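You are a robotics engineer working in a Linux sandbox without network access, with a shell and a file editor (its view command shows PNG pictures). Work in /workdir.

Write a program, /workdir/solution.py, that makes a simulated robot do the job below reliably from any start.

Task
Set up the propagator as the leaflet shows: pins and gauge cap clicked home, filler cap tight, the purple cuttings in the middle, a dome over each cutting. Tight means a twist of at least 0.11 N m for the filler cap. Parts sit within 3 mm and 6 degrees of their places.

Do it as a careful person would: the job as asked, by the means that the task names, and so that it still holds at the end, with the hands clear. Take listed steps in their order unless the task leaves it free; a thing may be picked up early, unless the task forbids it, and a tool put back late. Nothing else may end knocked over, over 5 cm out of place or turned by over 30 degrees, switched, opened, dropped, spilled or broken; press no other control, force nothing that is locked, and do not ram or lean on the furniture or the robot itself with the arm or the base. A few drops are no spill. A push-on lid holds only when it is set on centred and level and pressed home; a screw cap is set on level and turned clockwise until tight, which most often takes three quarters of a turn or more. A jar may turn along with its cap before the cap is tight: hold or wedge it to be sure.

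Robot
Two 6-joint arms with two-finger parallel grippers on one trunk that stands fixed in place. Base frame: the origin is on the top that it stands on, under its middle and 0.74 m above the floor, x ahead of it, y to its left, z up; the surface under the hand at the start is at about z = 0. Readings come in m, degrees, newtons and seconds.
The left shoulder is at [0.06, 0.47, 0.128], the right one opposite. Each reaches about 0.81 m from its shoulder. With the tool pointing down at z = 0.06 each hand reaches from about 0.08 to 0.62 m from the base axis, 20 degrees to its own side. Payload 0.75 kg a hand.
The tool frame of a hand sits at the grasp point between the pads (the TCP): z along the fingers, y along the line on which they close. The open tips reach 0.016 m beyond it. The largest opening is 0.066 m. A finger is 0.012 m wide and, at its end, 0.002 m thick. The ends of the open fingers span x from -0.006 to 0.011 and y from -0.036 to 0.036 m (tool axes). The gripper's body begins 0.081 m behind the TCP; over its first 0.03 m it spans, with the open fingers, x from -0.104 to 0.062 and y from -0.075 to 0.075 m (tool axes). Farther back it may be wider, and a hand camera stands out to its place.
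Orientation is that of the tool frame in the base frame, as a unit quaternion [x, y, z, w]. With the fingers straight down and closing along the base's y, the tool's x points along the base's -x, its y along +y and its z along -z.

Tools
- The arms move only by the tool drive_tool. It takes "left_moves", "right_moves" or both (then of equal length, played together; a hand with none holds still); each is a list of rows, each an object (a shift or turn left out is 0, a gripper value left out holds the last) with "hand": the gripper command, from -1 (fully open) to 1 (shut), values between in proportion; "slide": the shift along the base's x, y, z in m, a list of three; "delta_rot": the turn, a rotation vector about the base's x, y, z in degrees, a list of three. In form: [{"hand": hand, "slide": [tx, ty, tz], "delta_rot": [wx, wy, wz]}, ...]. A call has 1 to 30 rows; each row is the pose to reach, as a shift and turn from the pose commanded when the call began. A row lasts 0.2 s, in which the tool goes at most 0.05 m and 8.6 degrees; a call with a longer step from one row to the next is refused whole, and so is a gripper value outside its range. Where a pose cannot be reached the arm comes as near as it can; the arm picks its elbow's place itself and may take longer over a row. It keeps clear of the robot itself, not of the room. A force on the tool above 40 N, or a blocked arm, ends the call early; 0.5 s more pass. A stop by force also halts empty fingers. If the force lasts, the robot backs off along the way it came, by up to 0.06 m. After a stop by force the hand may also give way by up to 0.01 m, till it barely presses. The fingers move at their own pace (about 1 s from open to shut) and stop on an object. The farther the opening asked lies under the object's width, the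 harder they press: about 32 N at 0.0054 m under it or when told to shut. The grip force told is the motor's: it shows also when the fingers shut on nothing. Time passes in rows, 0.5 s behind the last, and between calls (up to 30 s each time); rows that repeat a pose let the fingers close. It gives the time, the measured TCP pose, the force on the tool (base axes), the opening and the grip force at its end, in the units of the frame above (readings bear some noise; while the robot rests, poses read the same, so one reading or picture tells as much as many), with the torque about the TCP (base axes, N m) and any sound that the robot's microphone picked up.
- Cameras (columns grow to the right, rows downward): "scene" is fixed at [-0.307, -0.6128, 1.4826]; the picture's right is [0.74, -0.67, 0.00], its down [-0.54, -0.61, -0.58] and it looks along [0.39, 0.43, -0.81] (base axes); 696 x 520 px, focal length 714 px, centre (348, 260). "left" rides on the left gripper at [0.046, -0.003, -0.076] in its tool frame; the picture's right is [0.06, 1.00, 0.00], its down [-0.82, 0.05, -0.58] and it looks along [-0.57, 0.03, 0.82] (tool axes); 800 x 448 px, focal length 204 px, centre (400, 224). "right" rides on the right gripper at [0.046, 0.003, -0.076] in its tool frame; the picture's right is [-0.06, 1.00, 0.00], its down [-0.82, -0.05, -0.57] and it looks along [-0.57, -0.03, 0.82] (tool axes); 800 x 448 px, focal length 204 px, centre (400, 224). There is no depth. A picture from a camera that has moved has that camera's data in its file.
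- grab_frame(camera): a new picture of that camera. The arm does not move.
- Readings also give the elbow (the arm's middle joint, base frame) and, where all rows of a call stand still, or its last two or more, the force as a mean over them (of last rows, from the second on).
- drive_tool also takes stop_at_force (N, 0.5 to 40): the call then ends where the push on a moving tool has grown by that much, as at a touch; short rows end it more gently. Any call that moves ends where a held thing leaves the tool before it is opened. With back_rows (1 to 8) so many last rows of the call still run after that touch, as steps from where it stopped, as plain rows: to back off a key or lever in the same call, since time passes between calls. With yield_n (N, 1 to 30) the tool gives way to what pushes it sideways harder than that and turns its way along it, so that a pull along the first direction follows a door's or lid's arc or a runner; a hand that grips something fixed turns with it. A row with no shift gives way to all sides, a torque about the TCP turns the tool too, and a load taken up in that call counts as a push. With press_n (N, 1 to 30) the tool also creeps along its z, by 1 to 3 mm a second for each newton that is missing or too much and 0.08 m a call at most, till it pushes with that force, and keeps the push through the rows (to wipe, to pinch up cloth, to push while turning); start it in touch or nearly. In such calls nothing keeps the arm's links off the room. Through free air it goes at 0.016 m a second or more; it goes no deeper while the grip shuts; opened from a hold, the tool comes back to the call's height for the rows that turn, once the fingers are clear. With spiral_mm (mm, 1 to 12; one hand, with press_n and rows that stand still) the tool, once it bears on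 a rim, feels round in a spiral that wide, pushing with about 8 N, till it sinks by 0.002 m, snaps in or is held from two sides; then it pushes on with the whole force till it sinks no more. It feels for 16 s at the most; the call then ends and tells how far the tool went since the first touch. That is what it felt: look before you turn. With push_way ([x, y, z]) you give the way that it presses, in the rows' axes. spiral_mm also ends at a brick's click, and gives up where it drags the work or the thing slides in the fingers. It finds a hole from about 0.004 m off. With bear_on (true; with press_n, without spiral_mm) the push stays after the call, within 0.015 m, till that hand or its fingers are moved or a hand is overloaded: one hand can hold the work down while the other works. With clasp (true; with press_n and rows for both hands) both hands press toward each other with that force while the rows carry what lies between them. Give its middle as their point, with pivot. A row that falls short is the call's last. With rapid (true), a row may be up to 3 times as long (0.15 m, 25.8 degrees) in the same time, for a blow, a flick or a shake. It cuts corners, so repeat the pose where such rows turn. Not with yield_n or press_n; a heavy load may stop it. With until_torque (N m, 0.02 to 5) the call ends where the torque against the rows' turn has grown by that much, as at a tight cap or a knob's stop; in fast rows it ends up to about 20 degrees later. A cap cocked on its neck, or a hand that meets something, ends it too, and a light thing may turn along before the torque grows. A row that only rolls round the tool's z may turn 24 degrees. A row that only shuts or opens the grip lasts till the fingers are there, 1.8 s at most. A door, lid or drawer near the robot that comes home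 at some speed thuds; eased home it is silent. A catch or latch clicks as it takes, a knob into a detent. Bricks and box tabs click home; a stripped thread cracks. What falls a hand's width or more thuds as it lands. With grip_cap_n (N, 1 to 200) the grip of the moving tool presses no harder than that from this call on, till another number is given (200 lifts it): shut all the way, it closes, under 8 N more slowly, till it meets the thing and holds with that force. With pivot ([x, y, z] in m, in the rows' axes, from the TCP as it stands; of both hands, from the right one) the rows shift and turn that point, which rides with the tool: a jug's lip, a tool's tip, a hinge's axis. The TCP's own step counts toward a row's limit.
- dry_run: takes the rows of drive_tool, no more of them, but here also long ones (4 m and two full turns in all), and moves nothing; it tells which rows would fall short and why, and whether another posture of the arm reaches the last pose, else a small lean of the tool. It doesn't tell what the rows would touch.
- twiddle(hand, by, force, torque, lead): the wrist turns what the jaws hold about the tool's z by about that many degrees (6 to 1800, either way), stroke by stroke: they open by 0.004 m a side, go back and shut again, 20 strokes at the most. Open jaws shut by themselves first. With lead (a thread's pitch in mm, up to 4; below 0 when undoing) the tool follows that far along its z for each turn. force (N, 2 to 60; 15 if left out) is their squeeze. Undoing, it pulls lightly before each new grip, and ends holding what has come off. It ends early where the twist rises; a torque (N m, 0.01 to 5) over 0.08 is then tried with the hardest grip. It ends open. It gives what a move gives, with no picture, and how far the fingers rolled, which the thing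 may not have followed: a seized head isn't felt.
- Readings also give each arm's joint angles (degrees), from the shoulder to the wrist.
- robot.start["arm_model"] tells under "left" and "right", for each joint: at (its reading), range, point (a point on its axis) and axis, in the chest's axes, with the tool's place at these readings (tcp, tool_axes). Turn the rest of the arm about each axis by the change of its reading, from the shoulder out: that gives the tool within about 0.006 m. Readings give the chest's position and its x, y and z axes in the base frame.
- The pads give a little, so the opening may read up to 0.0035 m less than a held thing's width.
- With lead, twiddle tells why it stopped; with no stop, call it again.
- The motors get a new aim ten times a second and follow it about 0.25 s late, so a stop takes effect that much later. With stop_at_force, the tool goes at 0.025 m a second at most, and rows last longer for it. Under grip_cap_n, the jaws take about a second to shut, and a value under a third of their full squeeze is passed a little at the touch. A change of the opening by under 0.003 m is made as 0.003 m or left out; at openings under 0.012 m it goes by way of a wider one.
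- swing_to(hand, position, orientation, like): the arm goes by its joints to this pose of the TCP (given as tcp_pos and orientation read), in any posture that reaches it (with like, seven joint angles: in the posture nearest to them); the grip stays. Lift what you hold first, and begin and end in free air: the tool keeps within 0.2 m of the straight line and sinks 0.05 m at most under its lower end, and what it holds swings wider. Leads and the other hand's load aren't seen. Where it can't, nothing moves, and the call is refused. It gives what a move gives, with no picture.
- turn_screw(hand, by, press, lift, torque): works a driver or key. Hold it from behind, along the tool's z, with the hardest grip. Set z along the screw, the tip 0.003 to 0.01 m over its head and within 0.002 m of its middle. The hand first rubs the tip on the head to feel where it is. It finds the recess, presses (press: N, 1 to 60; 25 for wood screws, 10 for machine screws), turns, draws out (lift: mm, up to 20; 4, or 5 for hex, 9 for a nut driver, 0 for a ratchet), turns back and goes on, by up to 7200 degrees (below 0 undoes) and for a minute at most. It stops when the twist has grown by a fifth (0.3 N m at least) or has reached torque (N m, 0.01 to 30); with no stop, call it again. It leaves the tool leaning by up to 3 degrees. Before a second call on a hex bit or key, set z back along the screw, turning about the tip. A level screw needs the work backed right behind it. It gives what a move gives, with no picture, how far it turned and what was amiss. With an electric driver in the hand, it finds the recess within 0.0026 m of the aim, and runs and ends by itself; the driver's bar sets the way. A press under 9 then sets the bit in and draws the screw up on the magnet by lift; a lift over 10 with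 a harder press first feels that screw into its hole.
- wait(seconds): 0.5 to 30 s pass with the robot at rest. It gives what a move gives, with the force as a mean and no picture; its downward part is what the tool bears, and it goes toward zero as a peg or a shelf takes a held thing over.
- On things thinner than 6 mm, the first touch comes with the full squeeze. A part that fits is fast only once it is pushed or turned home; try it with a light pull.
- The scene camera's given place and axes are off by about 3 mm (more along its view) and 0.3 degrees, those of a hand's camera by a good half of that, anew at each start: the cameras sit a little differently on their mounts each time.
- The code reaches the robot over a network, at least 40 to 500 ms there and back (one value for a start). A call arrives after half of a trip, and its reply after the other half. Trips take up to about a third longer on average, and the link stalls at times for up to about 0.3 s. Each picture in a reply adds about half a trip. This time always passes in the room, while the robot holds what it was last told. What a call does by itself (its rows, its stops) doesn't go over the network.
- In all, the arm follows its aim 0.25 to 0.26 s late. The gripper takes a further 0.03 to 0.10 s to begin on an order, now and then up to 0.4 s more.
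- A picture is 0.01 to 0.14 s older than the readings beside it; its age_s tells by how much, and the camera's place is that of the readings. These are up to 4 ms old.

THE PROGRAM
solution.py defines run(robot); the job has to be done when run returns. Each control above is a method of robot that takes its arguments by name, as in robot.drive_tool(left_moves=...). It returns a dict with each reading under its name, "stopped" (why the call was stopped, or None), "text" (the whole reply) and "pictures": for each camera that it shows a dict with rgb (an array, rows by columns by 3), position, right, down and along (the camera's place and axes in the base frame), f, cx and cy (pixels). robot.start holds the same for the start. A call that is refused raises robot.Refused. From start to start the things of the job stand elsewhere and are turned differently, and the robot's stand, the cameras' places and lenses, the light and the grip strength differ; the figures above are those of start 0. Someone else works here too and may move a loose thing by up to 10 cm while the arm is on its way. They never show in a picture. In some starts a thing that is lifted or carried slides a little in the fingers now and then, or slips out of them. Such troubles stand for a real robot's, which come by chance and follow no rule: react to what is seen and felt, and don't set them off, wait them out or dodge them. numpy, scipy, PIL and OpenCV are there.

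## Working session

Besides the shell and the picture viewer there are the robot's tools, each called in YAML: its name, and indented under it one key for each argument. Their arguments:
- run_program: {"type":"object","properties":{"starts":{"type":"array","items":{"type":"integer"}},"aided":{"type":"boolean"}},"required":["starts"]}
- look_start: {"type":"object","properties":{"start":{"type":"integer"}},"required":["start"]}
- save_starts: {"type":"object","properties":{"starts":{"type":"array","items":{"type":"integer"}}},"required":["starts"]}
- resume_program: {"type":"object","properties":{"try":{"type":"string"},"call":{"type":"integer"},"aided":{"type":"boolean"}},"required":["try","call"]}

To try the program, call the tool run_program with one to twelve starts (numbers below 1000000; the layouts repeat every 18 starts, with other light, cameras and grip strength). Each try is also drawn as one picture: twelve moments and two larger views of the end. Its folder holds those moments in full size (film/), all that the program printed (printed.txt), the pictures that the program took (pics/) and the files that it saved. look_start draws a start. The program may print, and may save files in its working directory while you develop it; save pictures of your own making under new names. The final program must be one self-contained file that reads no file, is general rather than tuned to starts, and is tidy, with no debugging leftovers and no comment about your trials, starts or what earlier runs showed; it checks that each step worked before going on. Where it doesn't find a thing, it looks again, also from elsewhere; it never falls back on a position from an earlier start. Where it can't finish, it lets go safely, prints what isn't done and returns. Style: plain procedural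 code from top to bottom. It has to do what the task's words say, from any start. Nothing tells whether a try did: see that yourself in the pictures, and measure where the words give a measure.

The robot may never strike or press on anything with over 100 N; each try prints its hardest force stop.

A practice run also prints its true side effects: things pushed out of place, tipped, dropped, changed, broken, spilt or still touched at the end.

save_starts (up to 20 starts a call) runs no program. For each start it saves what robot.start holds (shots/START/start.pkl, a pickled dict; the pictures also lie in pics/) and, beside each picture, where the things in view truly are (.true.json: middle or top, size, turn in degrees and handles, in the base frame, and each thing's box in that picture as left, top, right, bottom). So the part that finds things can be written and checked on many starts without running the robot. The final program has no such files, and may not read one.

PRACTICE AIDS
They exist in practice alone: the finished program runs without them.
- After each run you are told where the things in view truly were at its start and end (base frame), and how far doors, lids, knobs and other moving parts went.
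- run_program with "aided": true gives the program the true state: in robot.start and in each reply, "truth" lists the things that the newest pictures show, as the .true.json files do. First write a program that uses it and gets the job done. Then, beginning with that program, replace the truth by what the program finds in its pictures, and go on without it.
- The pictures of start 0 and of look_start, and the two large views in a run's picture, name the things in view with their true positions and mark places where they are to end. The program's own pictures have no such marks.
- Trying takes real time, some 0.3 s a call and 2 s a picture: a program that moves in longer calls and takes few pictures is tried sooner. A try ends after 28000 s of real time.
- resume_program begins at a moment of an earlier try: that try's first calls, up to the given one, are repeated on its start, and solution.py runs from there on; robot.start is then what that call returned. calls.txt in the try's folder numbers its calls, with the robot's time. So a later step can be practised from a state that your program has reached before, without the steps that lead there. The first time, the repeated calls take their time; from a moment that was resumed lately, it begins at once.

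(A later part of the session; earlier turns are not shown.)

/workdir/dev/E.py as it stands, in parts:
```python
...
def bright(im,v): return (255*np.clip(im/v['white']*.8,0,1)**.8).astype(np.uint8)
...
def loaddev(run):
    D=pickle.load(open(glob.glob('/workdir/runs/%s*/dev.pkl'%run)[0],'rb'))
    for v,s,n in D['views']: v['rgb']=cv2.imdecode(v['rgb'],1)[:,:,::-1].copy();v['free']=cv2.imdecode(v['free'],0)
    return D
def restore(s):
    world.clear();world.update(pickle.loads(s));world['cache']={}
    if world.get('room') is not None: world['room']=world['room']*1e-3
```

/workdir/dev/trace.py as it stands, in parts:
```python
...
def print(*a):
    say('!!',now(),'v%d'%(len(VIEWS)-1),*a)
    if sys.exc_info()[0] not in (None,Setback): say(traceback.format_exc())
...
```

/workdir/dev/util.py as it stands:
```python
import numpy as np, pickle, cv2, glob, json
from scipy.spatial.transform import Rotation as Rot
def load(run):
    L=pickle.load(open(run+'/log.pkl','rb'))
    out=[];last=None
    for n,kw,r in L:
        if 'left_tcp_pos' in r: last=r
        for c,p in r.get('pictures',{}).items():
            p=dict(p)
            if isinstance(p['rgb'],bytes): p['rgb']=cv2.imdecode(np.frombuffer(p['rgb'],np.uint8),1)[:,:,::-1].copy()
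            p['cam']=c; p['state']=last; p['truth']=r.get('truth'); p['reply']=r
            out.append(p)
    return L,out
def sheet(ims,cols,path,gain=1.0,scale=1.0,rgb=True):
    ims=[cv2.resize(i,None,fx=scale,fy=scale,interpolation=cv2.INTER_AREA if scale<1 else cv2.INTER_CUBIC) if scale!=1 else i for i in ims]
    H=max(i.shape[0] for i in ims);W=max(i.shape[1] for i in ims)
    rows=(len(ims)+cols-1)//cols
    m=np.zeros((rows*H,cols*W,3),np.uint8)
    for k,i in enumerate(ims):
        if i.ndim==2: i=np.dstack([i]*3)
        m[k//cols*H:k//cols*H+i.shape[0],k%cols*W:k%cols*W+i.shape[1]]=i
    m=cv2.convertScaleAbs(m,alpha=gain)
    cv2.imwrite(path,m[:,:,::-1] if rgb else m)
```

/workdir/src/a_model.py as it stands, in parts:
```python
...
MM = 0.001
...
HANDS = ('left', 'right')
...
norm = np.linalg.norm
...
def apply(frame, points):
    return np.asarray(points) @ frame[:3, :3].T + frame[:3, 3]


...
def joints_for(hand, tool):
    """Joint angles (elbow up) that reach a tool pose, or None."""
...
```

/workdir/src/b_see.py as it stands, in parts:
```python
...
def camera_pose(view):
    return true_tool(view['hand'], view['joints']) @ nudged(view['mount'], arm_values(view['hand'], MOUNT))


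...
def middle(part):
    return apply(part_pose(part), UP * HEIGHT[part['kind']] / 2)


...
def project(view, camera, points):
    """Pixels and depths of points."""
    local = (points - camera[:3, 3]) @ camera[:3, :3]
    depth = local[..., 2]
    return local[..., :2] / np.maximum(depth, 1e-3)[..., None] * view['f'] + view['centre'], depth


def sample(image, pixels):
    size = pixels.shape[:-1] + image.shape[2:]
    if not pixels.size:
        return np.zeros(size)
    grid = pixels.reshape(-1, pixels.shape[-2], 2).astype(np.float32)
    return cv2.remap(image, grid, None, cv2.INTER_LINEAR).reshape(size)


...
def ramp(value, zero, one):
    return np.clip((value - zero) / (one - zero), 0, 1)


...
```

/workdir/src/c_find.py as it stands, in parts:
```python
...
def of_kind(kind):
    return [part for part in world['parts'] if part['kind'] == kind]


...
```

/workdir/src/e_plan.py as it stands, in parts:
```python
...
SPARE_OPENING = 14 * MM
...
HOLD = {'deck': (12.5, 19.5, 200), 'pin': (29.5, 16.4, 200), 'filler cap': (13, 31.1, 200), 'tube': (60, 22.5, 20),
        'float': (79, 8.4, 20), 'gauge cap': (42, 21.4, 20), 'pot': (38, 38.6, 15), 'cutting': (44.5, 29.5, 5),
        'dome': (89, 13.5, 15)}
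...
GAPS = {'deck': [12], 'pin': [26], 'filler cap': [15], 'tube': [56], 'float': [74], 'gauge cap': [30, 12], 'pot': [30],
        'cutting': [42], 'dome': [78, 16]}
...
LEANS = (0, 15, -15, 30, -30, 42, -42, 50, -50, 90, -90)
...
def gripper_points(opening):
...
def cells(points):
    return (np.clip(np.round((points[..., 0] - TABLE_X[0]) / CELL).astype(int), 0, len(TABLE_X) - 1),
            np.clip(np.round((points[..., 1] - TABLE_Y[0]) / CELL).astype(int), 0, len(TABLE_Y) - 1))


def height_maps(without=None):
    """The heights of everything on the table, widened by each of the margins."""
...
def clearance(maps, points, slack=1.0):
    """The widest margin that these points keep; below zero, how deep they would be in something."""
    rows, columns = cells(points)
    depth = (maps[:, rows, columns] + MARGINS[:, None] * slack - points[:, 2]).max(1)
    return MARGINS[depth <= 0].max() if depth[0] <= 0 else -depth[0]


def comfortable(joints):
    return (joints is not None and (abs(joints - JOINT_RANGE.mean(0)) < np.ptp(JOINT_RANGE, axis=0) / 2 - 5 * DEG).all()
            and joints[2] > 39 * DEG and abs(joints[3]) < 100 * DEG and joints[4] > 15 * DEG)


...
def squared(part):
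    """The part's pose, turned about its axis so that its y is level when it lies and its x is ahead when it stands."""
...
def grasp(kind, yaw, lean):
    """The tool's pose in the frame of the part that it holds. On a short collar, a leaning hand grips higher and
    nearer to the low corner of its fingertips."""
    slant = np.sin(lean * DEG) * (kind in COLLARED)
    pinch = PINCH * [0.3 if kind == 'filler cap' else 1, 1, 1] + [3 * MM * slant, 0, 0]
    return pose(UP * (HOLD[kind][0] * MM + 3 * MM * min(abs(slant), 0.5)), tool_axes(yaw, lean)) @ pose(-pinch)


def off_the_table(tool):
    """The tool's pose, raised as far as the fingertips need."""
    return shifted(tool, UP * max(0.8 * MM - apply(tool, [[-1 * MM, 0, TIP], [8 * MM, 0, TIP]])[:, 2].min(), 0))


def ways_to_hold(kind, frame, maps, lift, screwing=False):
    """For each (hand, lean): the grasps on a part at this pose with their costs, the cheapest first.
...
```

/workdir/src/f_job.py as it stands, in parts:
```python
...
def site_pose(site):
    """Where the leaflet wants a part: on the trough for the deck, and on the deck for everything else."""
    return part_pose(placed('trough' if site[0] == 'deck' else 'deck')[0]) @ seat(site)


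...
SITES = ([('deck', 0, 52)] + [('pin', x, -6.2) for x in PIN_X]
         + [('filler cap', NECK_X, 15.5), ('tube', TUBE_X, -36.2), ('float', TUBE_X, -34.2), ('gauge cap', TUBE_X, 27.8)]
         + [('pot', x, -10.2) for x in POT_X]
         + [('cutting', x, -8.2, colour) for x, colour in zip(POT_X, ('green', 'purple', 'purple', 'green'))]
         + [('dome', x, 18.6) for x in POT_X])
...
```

View /workdir/runs/029_start27/film.png

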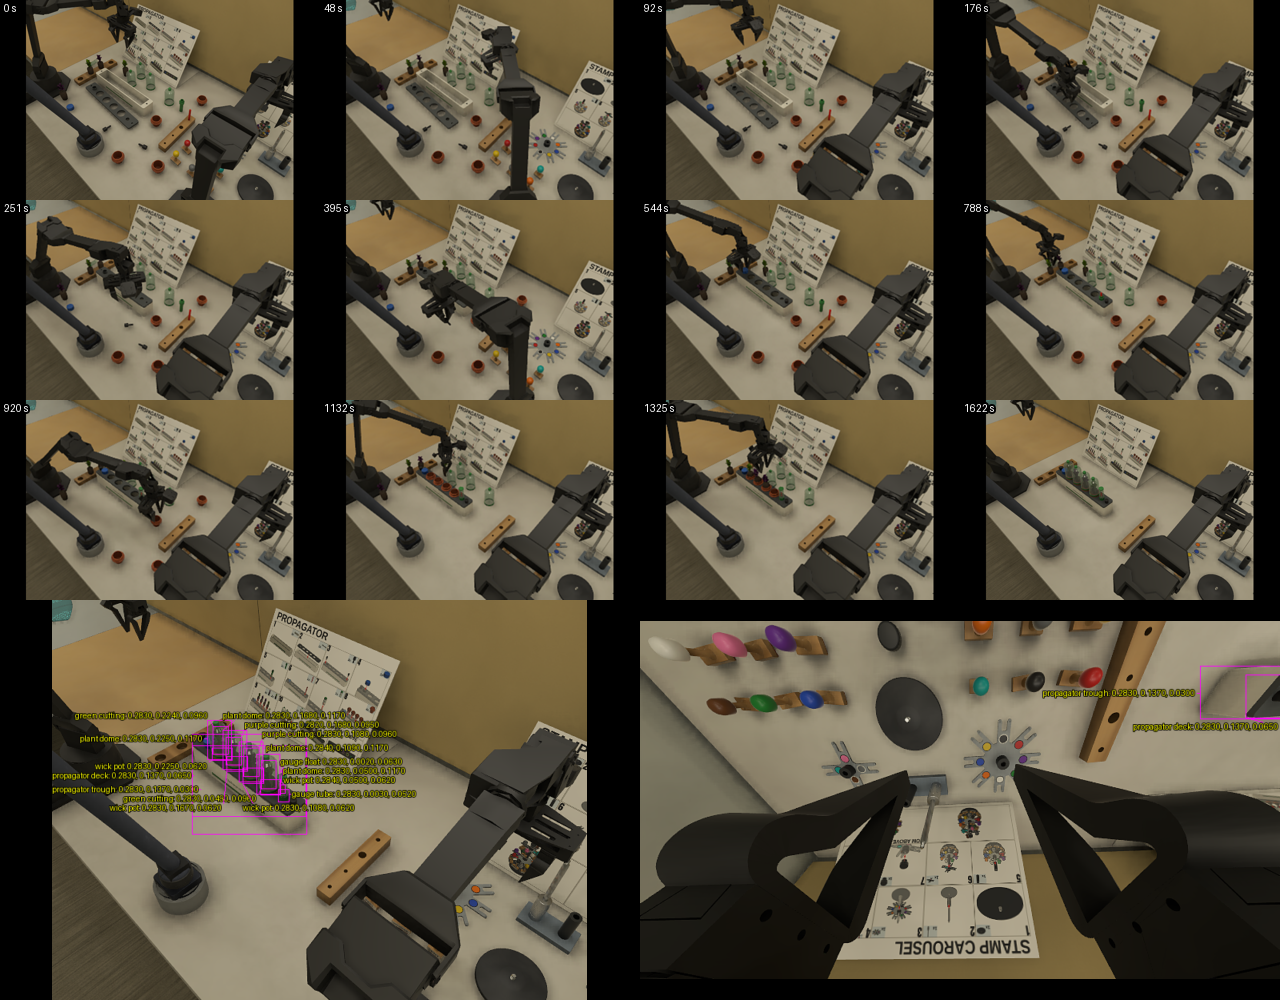

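```bash
cd /workdir && sed -n 143,182p runs/029_start27/out.txt | cut -c1-260; cat dev/trace.py | head -90
```

```text
== INSTALL ('cutting', -87, -8.2, 'green')
PLAN 755 v136 cutting@[386 250  51] left take yaw-29 tilt0 put yaw-59 tilt0 
  shut 24.1 4.9
  lined 783 v141 [ 0.25  0.54 44.07]
  lower [0. 0. 3.] off [1.08 1.02 4.96]
  MISFIT 793 v143 cutting [ 0.28 -0.01  0.02] [0.   0.98]
CHECKPOINT ('cutting', -29, -8.2, 'purple') 793
== INSTALL ('cutting', -29, -8.2, 'purple')
PLAN 795 v144 cutting@[320 381  53] left take yaw-15 tilt0 put yaw-74 tilt0 
  v144 see cutting [0.57, 0.57, 0.56]  [ 0.  -0.4  0. ] [0. 0. 0.]
  BLOCKED 803 [3.9, -2.3, -0.2]
!! 803 v144 the fingers do not get down to the cutting; trying again
SEARCH 805 v145 cutting {}
cpu find_parts 6.3
  after search ['cutting@[254 380  53]', 'cutting@[278 226  93]', 'cutting@[ 63 323  50]', 'cutting@[321 372  49] ax[ 0.11 -0.26  0.96]'] []
PLAN 820 v149 cutting@[321 372  49] ax[ 0.11 -0.26  0.96] left take yaw-133 tilt16 put yaw60 tilt15 
  v150 see cutting [0.51, 0.48, 0.52]  [ 0.5 -0.3 -0.4] [-0.5 -0.1 -0.9]
  shut 24.4 3.8
  lined 848 v154 [ 1.28 -0.03 43.58]
  lower [0. 0. 3.] off [-0.31 -0.12  2.9 ]
  MISFIT 858 v156 cutting [ 0.19 -0.02  0.01] [0.83 0.  ]
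CHECKPOINT ('cutting', 29, -8.2, 'purple') 858
== INSTALL ('cutting', 29, -8.2, 'purple')
PLAN 860 v157 cutting@[ 63 323  50] left take yaw-89 tilt0 put yaw-74 tilt0 
  shut 25.2 3.8
  lined 887 v162 [-0.03  0.25 43.37]
  lower [0. 0. 3.] off [0.38 0.64 3.37]
  MISFIT 897 v164 cutting [ 0.08 -0.03  0.01] [0.92 0.  ]
CHECKPOINT ('cutting', 87, -8.2, 'green') 897
== INSTALL ('cutting', 87, -8.2, 'green')
PLAN 899 v165 cutting@[254 380  53] left take yaw-29 tilt0 put yaw-89 tilt0 
  shut 24.8 4.4
  v168 leaves 0.99 [ 0 -4]
  v169 leaves 0.99 [ 1 -3]
  v170 leaves 0.99 [ 0 -4]
  lined 926 v170 [ 0.25  0.58 43.15]
  lower [0. 0. 3.] off [ 0.66 -0.97  2.05]
  MISFIT 936 v172 cutting [0.11 0.05 0.01] [0.   0.97]
CHECKPOINT ('dome', -87, 18.6) 936
== INSTALL ('dome', -87, 18.6)
def pp(p):
    F=part_pose(p);return '%s@%s'%(p['kind'],np.round(middle(p)*1e3).astype(int))+(' ax%s'%np.round(F[:3,2],2) if F[2,2]<.99 else '')
def wrap(name,before=None,after=None):
    f=globals()[name]
    def g(*a,**k):
        if before: before(*a,**k)
        r=f(*a,**k)
        if after: after(r,*a,**k)
        return r
    globals()[name]=g
def now(): return CALL0+len(LOG)-1
def toolstr(T): return 'yaw%d tilt%d'%(np.arctan2(-T[0,1],T[1,1])/DEG,np.arccos(-T[2,2])/DEG)
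SH=[]
_m2=match
def match(view,part=None,*a,**k):
    s=_m2(view,part,*a,**k);SH.append(-1 if s is None else round(float(s),2));return s
def s0(view,part,*a,**k): SH.clear();s0.p=own_pose(part)
def s1(r,view,part,*a,**k):
    d=twist_to(s0.p,own_pose(part));VIEWS[view['n']][1]=snapshot()
    if VERBOSE or not r or max(SH+[0])<.6 or norm(d[:3])>.0015 or norm(d[3:])>2*DEG: say('  v%d'%view['n'],'held' if part['hand'] else 'see',part['kind'],SH,'' if r else 'UNSEEN' if r is None else 'FAIL',np.round(d[:3]*1e3,1),np.round(d[3:]/DEG,1))
wrap('sight',s0,s1)
wrap('understand',None,lambda r,v:say('PARTS',*['%s q%.2f;'%(pp(p),p['quality']) for p in world['parts']],'MISSING',missing_kinds()))
wrap('end_share',None,lambda r,*a:say('end_share',r))
wrap('search',lambda *a,**k:say('SEARCH',now(),'v%d'%len(VIEWS),a[0],k),lambda r,*a,**k:say('  after search',[pp(p) for p in world['parts'] if p['kind']==a[0]],missing_kinds()))
wrap('plan_transfer',None,lambda r,p,g:say('PLAN',now(),'v%d'%len(VIEWS),pp(p),r[0],'take',toolstr(squared(p)@r[1]),'put',toolstr(r[2]),'via %s'%np.round(r[3][:3,3],3) if r[3] is not None else ''))
wrap('grip',None,lambda r,h,w,*a:say('  shut',r*1e3,world['reply'][h+'_grip_force']) if w==0 else 0)
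wrap('lower',None,lambda r,h,p,s,put,gap:say('  lower',np.round(gap*1e3),'off',(inverse(site_pose(s))@part_pose(p))[:3,3]*1e3))
wrap('line_up',None,lambda r,h,p,s,put,gap:say('  lined',now(),'v%d'%(len(VIEWS)-1),(inverse(site_pose(s))@part_pose(p))[:3,3]*1e3))
def mf(p,s):
    o=inverse(site_pose(s))@part_pose(p);return np.array([norm(o[:2,3])*1e3,o[2,3]*1e3,np.arccos(min(o[2,2],1))/DEG])
wrap('inspect',None,lambda r,h,p,s:say('  MISFIT',now(),'v%d'%(len(VIEWS)-1),p['kind'],mf(p,s),leaf_shares(p,[VIEWS[-1][0]]) if p['kind']=='cutting' else ''))
wrap('descend',None,lambda r,h,t:r or say('  BLOCKED',now(),world['reply'][h+'_wrist_force']))
def lv(view,part):
    if part['kind']=='cutting':
        _,fit,_,c=cv2.minMaxLoc(cv2.matchTemplate(leaves_in_hand(view,part,85),part['leaves'],cv2.TM_CCOEFF_NORMED));VIEWS[view['n']][1]=snapshot()
        if VERBOSE or fit<.8 or norm(np.array(c)-30)>3: say('  v%d leaves'%view['n'],fit,np.array(c)-30)
wrap('check_held',lv)
wrap('push',None,lambda r,h,t,f:say('  push',now(),f,world['reply'][h+'_wrist_force'],(tool_pose(h)[:3,3]-t[:3,3])*1e3,toolstr(tool_pose(h))))
wrap('install',lambda s,*a:(checkpoint(s),say('== INSTALL',s)))
MOVES=[]
_print=print
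def print(*a):
    say('!!',now(),'v%d'%(len(VIEWS)-1),*a)
    if sys.exc_info()[0] not in (None,Setback): say(traceback.format_exc())
import sys
wrap('still_there',None,lambda r,p,v:p['done'] and say('  still',p['kind'],r,SH[-3:]))
TQ=[]
wrap('roll',None,lambda r,*a:TQ.append(r))
wrap('screw_tight',None,lambda r,*a:say('  screwed',len(TQ),np.round(np.percentile(TQ,30),2),TQ[-6:]))
RESUME=None
VERBOSE=0
STOP=None
def run(robot):
    global CALL0
    LOG.append(('start',{},{}));t=time.process_time()
    try:
        if RESUME:
            CALL0=RESUME[1];world.update(pickle.loads(pickle.load(open(glob.glob('/workdir/runs/%s*/dev.pkl'%RESUME[0])[0],'rb'))['cps'][CALL0]))
            world.update(robot=robot,reply=robot.start,cache={},snapped=False,room=world['room']*1e-3);world['base lost']=False;world.setdefault('tried',[]);call('wait',seconds=.5)
        else: prepare(robot)
        if STOP: del SITES[STOP:]
        assemble();STOP or check_domes();withdraw();_print('ALL DONE')
    except Setback as e: print(e);withdraw()
    except Exception: say(traceback.format_exc());_print(traceback.format_exc()[-120:])
    checkpoint('end');say('cpu',time.process_time()-t);dump()
import glob

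def legcheck(r,hand,goal):
    if r is None or not CHECKLEGS: return
    maps=height_maps();pts=np.vstack([gripper_points(world['reply'][hand+'_width'])]+[apply(own_pose(p),hull_points(p['kind'])) for p in world['parts'] if p['hand']==hand])
    c=[min(clearance(maps,apply(true_tool(hand,j),pts),0.) for j in leg[1:]) for leg in r]
    if c and min(c)<0: say('  LEG',now(),hand,np.array(c)*1e3)
CHECKLEGS=0
_travel=travel
def travel(hand,goal):
    global CHECKLEGS
    CHECKLEGS=1
    try: _travel(hand,goal)
    finally: CHECKLEGS=0
wrap('route',None,legcheck)
```

```bash
cd /workdir/dev && export OPENBLAS_NUM_THREADS=1 && cat show.py sh.sh E.py | head -120; G=1.6 python show.py 029_start27 2 600 144:cutting:110 150:cutting:110 137:cutting:110 166:cutting:110
```

```text
from E import *
# show.py RUN cols size  v[:kind[:radius_mm]] ...   (kind '-' = no overlay)
D=loaddev(sys.argv[1]);cols=int(sys.argv[2]);size=int(sys.argv[3]);ims=[]
for a in sys.argv[4:]:
    a=a.split(':');n=int(a[0]);v=D['views'][n][0];s=D['views'][n][1] or next((x[1] for x in D['views'][n::-1] if x[1]),None) or list(D['cps'].values())[0];restore(s)
    kinds=a[1].replace('_',' ').split(',') if len(a)>1 else [];C=camera_pose(v);T=true_tool(v['hand'],v['joints'])
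    ps=[p for p in world['parts'] if p['kind'] in kinds and p['hand'] in(None,v['hand'])]
    if len(a)>2:
        c=project(v,C,apply(pose_in_view(([p for p in ps if p['hand']] or [min([p for p in ps if p['kind']==kinds[0]],key=lambda p:norm(middle(p)-T[:3,3]))])[0],v),[[0,0,float(a[3][1:] or 0)*MM]]) if len(a)>3 and a[3][0]=='f' else apply(T,[PINCH+[0,0,float(a[3])*MM if len(a)>3 else 0]]))[0][0];r=float(a[2]);W=H=size;S=size/2/r
    else: c=np.array([400,224]);S=size/800;W,H=size,int(448*S)
    M=np.array([[S,0,W/2-S*c[0]],[0,S,H/2-S*c[1]]]);im=bright(cv2.warpAffine(v["rgb"],M,(W,H),flags=cv2.INTER_CUBIC)*float(os.environ.get("G",1)),v)
    for p in ps:
        e=part_edges(p,v)
        if not len(e['pixels']): continue
        off,cl=edge_offsets(v,e,1.5)
        for u,o,k in zip(e['pixels'],off,cl): cv2.circle(im,tuple(np.round((u*S+M[:,2])*16).astype(int)),18,(0,255,0) if k>.5 and abs(o)<1 else (255,0,255),-1,cv2.LINE_AA,4)
    cv2.putText(im,a[0],(3,15),0,.5,(255,255,0));ims.append(im)
sheet(ims,cols,'/workdir/v/a.png')
#!/bin/bash
# sh.sh cols size "RUN v.. v.." "RUN v.." : stacked sheets
c=$1;s=$2;shift 2;k=0;rm -f /tmp/sh_*.png
for a in "$@"; do set -- $a; r=$1; shift; python show.py $r $c $s "$@"; cp ../v/a.png /tmp/sh_$k.png; k=$((k+1)); done
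python -c "
import cv2,numpy as np,glob
cv2.imwrite('/workdir/v/a.png',np.vstack([cv2.imread(f) for f in sorted(glob.glob('/tmp/sh_*.png'))]))"
import sys,os,time
from util import load,sheet,pickle,glob,json
for f in sorted(glob.glob('/workdir/src/[a-z]_*.py')): exec(compile(open(f).read(),f,'exec'))
np.set_printoptions(suppress=True,linewidth=200,precision=2)
def bright(im,v): return (255*np.clip(im/v['white']*.8,0,1)**.8).astype(np.uint8)
def overlay(view,edges,size=400,offs=None,box=None):
    u=edges['pixels']
    if len(u)==0: return np.zeros((size,size,3),np.uint8)
    c=(u.min(0)+u.max(0))/2;r=(u.max(0)-u.min(0)).max()/2+8
    if box is not None: c,r=box
    S=size/2/r;M=np.array([[S,0,size/2-S*c[0]],[0,S,size/2-S*c[1]]])
    im=bright(cv2.warpAffine(view['rgb'],M,(size,size),flags=cv2.INTER_CUBIC),view)
    for k,(p,n,i) in enumerate(zip(u,edges['normals'],edges['inside'])):
        q=p*S+M[:,2];col=(255,255,0) if i=='' else (0,255,255) if i in('ring','clear') else (255,0,255)
        cv2.circle(im,tuple(np.round(q*16).astype(int)),20,col,-1,cv2.LINE_AA,4)
    return im
KIND={'propagator trough':'trough','propagator deck':'deck','wick pot':'pot','green cutting':'cutting','purple cutting':'cutting','plant dome':'dome','gauge tube':'tube','gauge float':'float'}
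def truth_frame(t): return pose([*t['centre'][:2],t['foot_top_z'][0]],turn(UP*t['yaw']*DEG))
def lying(c,yaw,kind): 
    R=turn(UP*yaw*DEG)@turn([0,np.pi/2,0]);return pose(np.array([c[0],c[1],RADIUS[kind]])-R[:,2]*HEIGHT[kind]/2,R)
def views_of(run):
    L,P=load('/workdir/runs/'+run);return L,[make_view(p['cam'],p,p['state']) if p['cam']!='scene' else None for p in P]
def loadw(run):
    w,V,L=pickle.load(open('/tmp/w_%s.pkl'%run,'rb'));world.clear();world.update(w)
    T={}
    for n,kw,r in L:
        for t in r.get('truth') or []: T[(t['name'],tuple(t['centre']))]=t
    return V,L,list(T.values())
def crops(V,point,n=4,size=220,rad=.06,colour=None,part=None):
    point=np.array(point,float);out=[]
    c=[]
    for v in V:
        C=camera_pose(v);u,d=project(v,C,point[None])
        if d[0]>.02 and sample(v['free'],u)[0]: c.append((norm(point-C[:3,3]),len(c),v,u[0],d[0]))
    for _,_,v,u,d in sorted(c)[:n]:
        r=rad*v['f']/d;S=size/2/r;M=np.array([[S,0,size/2-S*u[0]],[0,S,size/2-S*u[1]]])
        if part is not None: im=overlay(v,part_edges(part,v),size,box=(u,r))
        elif colour: im=np.dstack([(255*np.clip(cv2.warpAffine(likeness(v,colour),M,(size,size)),0,1)).astype(np.uint8)]*3)
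        else: im=bright(cv2.warpAffine(v['rgb'],M,(size,size),flags=cv2.INTER_CUBIC),v)
        out.append(im)
    return out+[np.zeros((size,size,3),np.uint8)]*(n-len(out))
def loaddev(run):
    D=pickle.load(open(glob.glob('/workdir/runs/%s*/dev.pkl'%run)[0],'rb'))
    for v,s,n in D['views']: v['rgb']=cv2.imdecode(v['rgb'],1)[:,:,::-1].copy();v['free']=cv2.imdecode(v['free'],0)
    return D
def restore(s):
    world.clear();world.update(pickle.loads(s));world['cache']={}
    if world.get('room') is not None: world['room']=world['room']*1e-3
```

View /workdir/v/a.png

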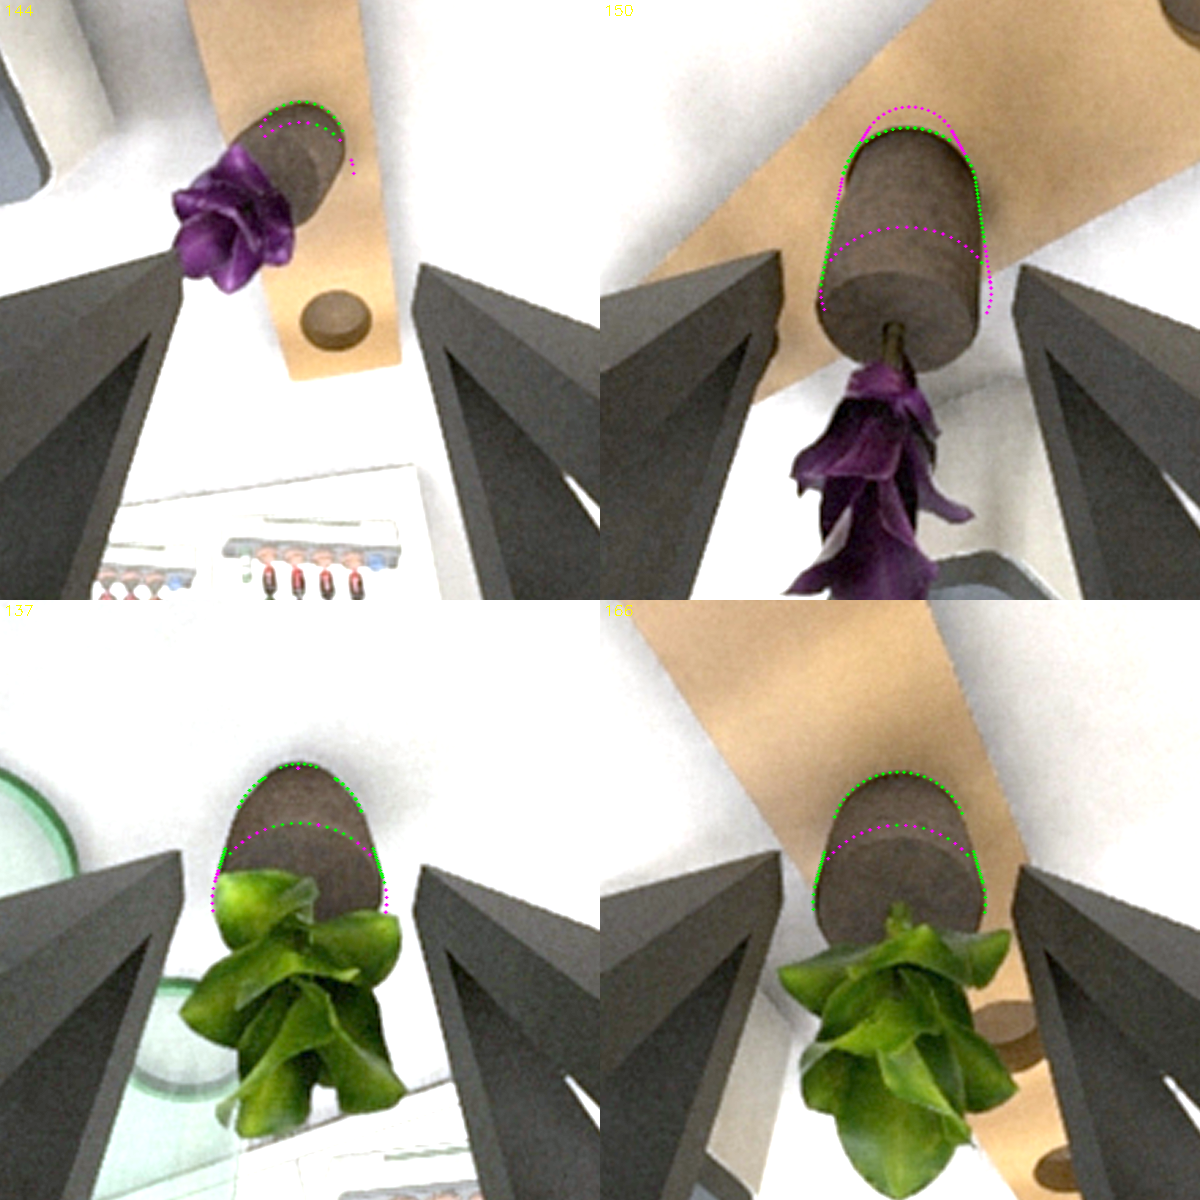

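```bash
cd /workdir/dev && export OPENBLAS_NUM_THREADS=1 && cat > hist.py <<'E'
from E import *
# hist.py RUN x y z(mm) first last [step] [rad]: crops of one spot over time
D=loaddev(sys.argv[1]);P=np.array([float(a) for a in sys.argv[2:5]])*MM;a,b=int(sys.argv[5]),int(sys.argv[6]);step=int(sys.argv[7]) if len(sys.argv)>7 else 1
rad=float(sys.argv[8]) if len(sys.argv)>8 else .07
ims=[];restore(list(D['cps'].values())[1]);size=200
for n in range(a,b+1):
    v=D['views'][n][0];C=camera_pose(v);u,d=project(v,C,P[None])
    if d[0]>.02 and sample(v['free'],u)[0] and norm(P-C[:3,3])<.4:
        r=rad*v['f']/d[0];S=size/2/r;M=np.array([[S,0,size/2-S*u[0,0]],[0,S,size/2-S*u[0,1]]]);im=bright(cv2.warpAffine(v['rgb'],M,(size,size),flags=cv2.INTER_CUBIC),v)
        cv2.putText(im,'%d c%d'%(n,D['views'][n][2]),(3,15),0,.5,(255,0,0));ims.append(im)
print(len(ims));sheet(ims[::step][:42],7,'/workdir/v/a.png')
E
python hist.py 029_start27 326 378 55 12 146 2; grep "^PLAN\|^PARTS" ../runs/029_start27/out.txt | cut -c1-700
```

```text
37
PARTS trough@[279 140  30] q1.00; dome@[398 -54  46] q1.00; dome@[411  87  46] q1.00; pin@[ 139 -148    9] ax[ 0.25 -0.97  0.01] q0.99; pin@[95 27  8] ax[-1.    0.08 -0.03] q0.98; dome@[435 184  46] q0.98; dome@[359 173  46] q0.98; cutting@[254 380  53] q0.98; cutting@[320 381  53] q0.97; pot@[ 112 -263   20] q0.96; pot@[ 498 -170   20] q0.96; filler cap@[ 48 247   8] q0.96; pot@[  34 -128   20] q0.96; pot@[ 261 -104   20] q0.96; cutting@[386 250  51] q0.96; cutting@[ 63 323  50] q0.95; tube@[ 396 -131   36] q0.92; float@[ 362 -203   48] q0.89; gauge cap@[317 458  11] ax[-0.99 -0.14  0.  ] q0.81; deck@[191 132  13] q0.79; MISSING []
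PLAN 93 v28 deck@[191 132  13] left take yaw-2 tilt0 put yaw0 tilt0 
PLAN 131 v36 pin@[95 27  8] ax[-1.    0.08 -0.03] left take yaw-4 tilt1 put yaw-29 tilt0 via [0.14  0.077 0.008]
PLAN 153 v41 pin@[170 -27   8] ax[-0.78  0.62 -0.02] left take yaw141 tilt40 put yaw90 tilt50 
PLAN 243 v58 pin@[ 139 -148    9] ax[ 0.25 -0.97  0.01] right take yaw-75 tilt0 put yaw90 tilt0 via [ 0.124 -0.104  0.008]
PLAN 270 v62 pin@[124 -86   8] ax[0. 1. 0.] right take yaw90 tilt40 put yaw-29 tilt50 
PLAN 320 v70 filler cap@[ 48 247   8] left take yaw59 tilt0 put yaw-44 tilt0 
PLAN 440 v77 tube@[ 396 -130   36] right take yaw0 tilt30 put yaw90 tilt30 
PLAN 477 v84 float@[ 362 -203   48] right take yaw75 tilt29 put yaw45 tilt30 
PLAN 520 v91 gauge cap@[317 458  11] ax[-0.99 -0.14  0.  ] left take yaw8 tilt0 put yaw-90 tilt0 via [ 0.124 -0.112  0.011]
PLAN 548 v95 gauge cap@[124 -86  11] ax[0. 1. 0.] right take yaw90 tilt40 put yaw105 tilt49 
PLAN 613 v108 pot@[ 261 -104   20] left take yaw-74 tilt15 put yaw-59 tilt15 
PLAN 652 v115 pot@[  34 -128   20] left take yaw-105 tilt14 put yaw-59 tilt15 
PLAN 687 v122 pot@[ 498 -170   20] right take yaw0 tilt29 put yaw60 tilt30 
PLAN 719 v129 pot@[ 112 -263   20] right take yaw75 tilt15 put yaw-89 tilt15 
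PLAN 755 v136 cutting@[386 250  51] left take yaw-29 tilt0 put yaw-59 tilt0 
PLAN 795 v144 cutting@[320 381  53] left take yaw-15 tilt0 put yaw-74 tilt0 
PLAN 820 v149 cutting@[321 372  49] ax[ 0.11 -0.26  0.96] left take yaw-133 tilt16 put yaw60 tilt15 
PLAN 860 v157 cutting@[ 63 323  50] left take yaw-89 tilt0 put yaw-74 tilt0 
PLAN 899 v165 cutting@[254 380  53] left take yaw-29 tilt0 put yaw-89 tilt0 
PLAN 938 v173 dome@[359 173  46] left take yaw-45 tilt0 put yaw-44 tilt0 
PLAN 978 v181 dome@[411  87  46] left take yaw14 tilt0 put yaw-59 tilt0 
PLAN 1018 v189 dome@[435 184  46] left take yaw-29 tilt0 put yaw-59 tilt0 
PLAN 1057 v197 dome@[398 -54  46] left take yaw-59 tilt30 put yaw-59 tilt30 
```

View /workdir/v/a.png

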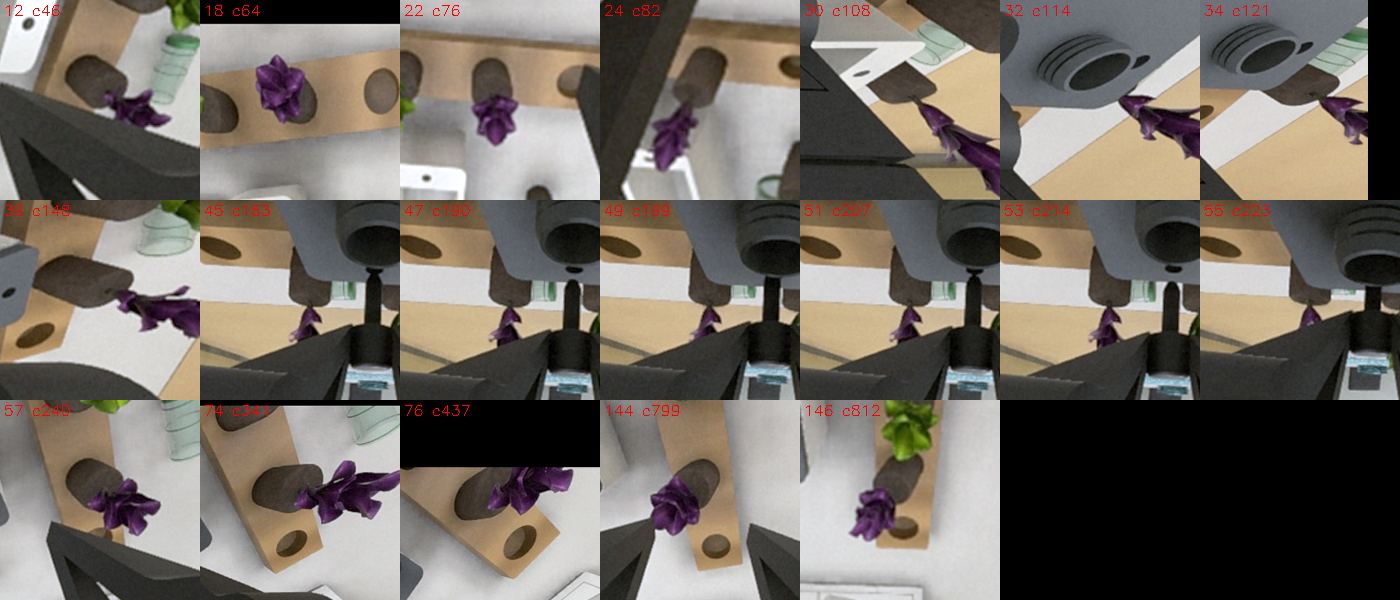

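```bash
cd /workdir/dev && export OPENBLAS_NUM_THREADS=1 && sed -n 96,112p ../runs/029_start27/out.txt | cut -c1-200; cat > t40.py <<'E'
from E import *
D=loaddev(sys.argv[1]);restore(D['cps'][int(sys.argv[2])]);kind=sys.argv[3]
part=[p for p in of_kind(kind) if not p['done']][0];site=[s for s in SITES if s[0]==kind][0]
maps=height_maps(part);frame=squared(part)
print(middle(part),frame[:3,2])
points=gripper_points(HOLD[kind][1]*MM+SPARE_OPENING);slack=ramp(points[:,2],0,-.05)
for lean in LEANS:
    for yaw in (0,180):
        tool=off_the_table(frame@grasp(kind,yaw,lean))
        if tool[2,2]>-.6: continue
        P=apply(tool,points);r,c=cells(P);dep=maps[0][r,c]-P[:,2];k=dep.argmax()
        print(lean,yaw,'room',clearance(maps,P,slack)*1e3,'worst',points[k]*1e3,P[k]*1e3,[comfortable(joints_for(h,tool)) for h in HANDS],tool[:3,2])
takes=ways_to_hold(kind,frame,maps,.04);print({k:np.round(v[0],1) for k,v in takes.items()})
puts=ways_to_hold(kind,site_pose(site),maps,(GAPS[kind][0]+5)*MM);print({k:np.round(v[0],1) for k,v in puts.items()})
im=cv2.applyColorMap(np.clip(maps[0]/.15*255,0,255).astype(np.uint8),cv2.COLORMAP_TURBO)[::-1,::-1];cv2.imwrite('/workdir/v/a.png',cv2.resize(im,None,fx=2,fy=2,interpolation=cv2.INTER_NEAREST))
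E
grep CHECK ../runs/029_start27/out.txt | grep gauge; python t40.py 029_start27 $(grep CHECK ../runs/029_start27/out.txt | grep gauge | awk '{print $NF}') 'gauge cap'
```

```text
== INSTALL ('gauge cap', 134, 27.8)
PLAN 520 v91 gauge cap@[317 458  11] ax[-0.99 -0.14  0.  ] left take yaw8 tilt0 put yaw-90 tilt0 via [ 0.124 -0.112  0.011]
  shut 21.1 19.0
PLAN 548 v95 gauge cap@[124 -86  11] ax[0. 1. 0.] right take yaw90 tilt40 put yaw105 tilt49 
  v95 see gauge cap [0.12, 0.76, 0.78]  [ 3.5 -3.3 -1.3] [-1.  -0.   0.2]
  shut 21.1 19.3
  lined 573 v99 [ 0.39  0.31 28.2 ]
  lower [ 0.  0. 14.] off [ 0.19 -0.68 13.33]
  lined 580 v101 [ 0.    0.05 14.02]
  lower [0. 0. 3.] off [-1.98  0.27  6.8 ]
  lined 592 v104 [-0.42  0.62 11.52]
  lower [0. 0. 3.] off [-1.61  0.23  4.44]
  shut 0.0 25.7
   [606 drive_tool] heard: snap
  push 606 6 [2.9, 5.3, 16.9] [0.03 0.2  1.52] yaw60 tilt15
  MISFIT 610 v107 gauge cap [ 1.12 -0.25  0.62] 
CHECKPOINT ('pot', -87, -10.2) 610
CHECKPOINT ('gauge cap', 134, 27.8) 517
[0.32 0.46 0.01] [-0.99 -0.14  0.  ]
42 0 room -70.30726860946362 worst [-105.    -13.5  -130.75] [124.09 443.99  25.69] [np.False_, False] [ 0.73  0.11 -0.67]
-42 180 room -38.358465695602305 worst [ 12.5 -76.  -78. ] [241.68 370.46  63.89] [np.False_, False] [ 0.73  0.11 -0.67]
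50 0 room -45.793482735684734 worst [-105.    -13.5  -130.75] [127.77 444.52  50.21] [np.False_, False] [ 0.63  0.09 -0.77]
-50 180 room -36.315288476599314 worst [ 24. -76. -78.] [240.85 370.34  65.93] [np.False_, False] [ 0.63  0.09 -0.77]
90 0 room -3.1922826180309505 worst [ 24.  76. -78.] [332.82 383.55  99.3 ] [np.False_, False] [-0. -0. -1.]
-90 180 room -3.1646051338913295 worst [-10.5 -76.  -78. ] [326.38 382.63  99.33] [np.True_, False] [-0. -0. -1.]
{('left', -90): array([ 24.1, 180. , -90. ])}
{('left', 0): array([   1.5, -120. ,    0. ]), ('right', 0): array([2.1, 0. , 0. ]), ('right', 15): array([  0.8, 165. ,  15. ]), ('left', 15): array([ 0.8, 30. , 15. ]), ('left', -15): array([  3.3, 120. , -15. ]), ('right', -15): array([  3.3,  45. , -15. ]), ('right', 30): array([  0.6, 165. ,  30. ]), ('left', 30): array([ 0.6, 30. , 30. ]), ('left', -30): array([  3.7, 120. , -30. ]), ('right', -30): array([  3.7,  45. , -30. ]), ('right', 42): array([   1.2, -165. ,   42. ]), ('left', 42): array([  1.2, -15. ,  42. ]), ('left', -42): array([  4.2, 120. , -42. ]), ('right', -42): array([  4.2,  60. , -42. ]), ('right', 50): array([   1.7, -165. ,   50. ]), ('left', 50): array([  1.7, -15. ,  50. ]), ('left', -50): array([  4.7, 120. , -50. ]), ('right', -50): array([  4.7,  60. , -50. ])}
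```

```bash
cd /workdir/dev && export OPENBLAS_NUM_THREADS=1 && grep "^PLAN\|^PARTS" ../runs/029_start31/out.txt | cut -c1-700; python t40.py 029_start31 $(grep CHECK ../runs/029_start31/out.txt | grep gauge | awk '{print $NF}') 'gauge cap' | cut -c1-300
```

```text
PARTS trough@[302 144  30] q1.00; dome@[407  -5  46] q1.00; pin@[ 327 -245    9] ax[-0.64  0.77  0.  ] q0.99; dome@[397 192  46] q0.99; dome@[422 116  46] q0.99; filler cap@[116 259   8] q0.99; cutting@[341 369  53] q0.98; cutting@[275 370  53] q0.98; cutting@[407 368  53] q0.97; pin@[ 250 -103    8] ax[ 0.98  0.22 -0.02] q0.97; pot@[ 424 -228   20] q0.95; cutting@[ 75 332  50] q0.94; dome@[349 443  46] q0.94; pot@[ 170 -108   20] q0.93; float@[ 335 -183   48] q0.93; pot@[ 419 -149   20] q0.92; pot@[ 12 106  20] q0.88; gauge cap@[226 475  11] ax[-0.82 -0.57  0.  ] q0.86; deck@[196 132  13] q0.84; tube@[ 141 -177   36] q0.76; MISSING []
PLAN 93 v28 deck@[196 132  13] left take yaw176 tilt0 put yaw0 tilt0 
PLAN 131 v36 pin@[ 250 -103    8] ax[ 0.98  0.22 -0.02] right take yaw12 tilt1 put yaw-120 tilt0 via [0.183 0.094 0.008]
PLAN 159 v40 pin@[174  78   8] ax[-0.5  -0.87  0.  ] left take yaw-120 tilt40 put yaw90 tilt50 
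PLAN 213 v49 pin@[ 327 -245    9] ax[-0.64  0.77  0.  ] right take yaw129 tilt0 put yaw-120 tilt0 via [0.183 0.094 0.008]
PLAN 241 v53 pin@[174  78   8] ax[-0.5  -0.87  0.  ] left take yaw-120 tilt40 put yaw0 tilt49 
PLAN 310 v65 filler cap@[116 259   8] left take yaw-104 tilt0 put yaw-44 tilt0 
PLAN 434 v72 tube@[ 141 -177   36] right take yaw30 tilt30 put yaw90 tilt29 
PLAN 471 v79 float@[ 335 -183   48] right take yaw89 tilt30 put yaw75 tilt29 
[0.23 0.48 0.01] [-0.82 -0.57  0.  ]
42 0 room -86.83418260660491 worst [-80.   0. -97.] [101.67 388.75  21.17] [np.False_, False] [ 0.61  0.42 -0.67]
-42 180 room -74.46951104223442 worst [ 63.   0. -71.] [130.67 409.02  21.53] [np.False_, False] [ 0.61  0.42 -0.67]
50 0 room -70.1050601778061 worst [-92.5   0.  -97. ] [ 96.01 384.8   31.89] [np.False_, False] [ 0.53  0.37 -0.77]
-50 180 room -54.65317033988361 worst [ 63.  12. -71.] [125.76 420.23  35.35] [np.False_, False] [ 0.53  0.37 -0.77]
90 0 room 10.0 worst [  8.  -17.7  15.6] [206.18 483.37   5.73] [np.True_, False] [-0. -0. -1.]
-90 180 room 10.0 worst [ -1.  -17.7  15.6] [226.45 454.35   5.73] [np.True_, False] [-0. -0. -1.]
{('left', 90): array([ 0.7,  0. , 90. ]), ('left', -90): array([  0.6, 180. , -90. ])}
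{('left', 0): array([   2., -180.,    0.]), ('right', 0): array([  3.3, -45. ,   0. ]), ('right', 15): array([  0.8, 135. ,  15. ]), ('left', 15): array([ 0.7, 30. , 15. ]), ('left', -15): array([  3.3, -75. , -15. ]), ('right', -15): array([  3.3,  30. , -15. ]), ('right', 30): array([  0.6, 135. ,
```

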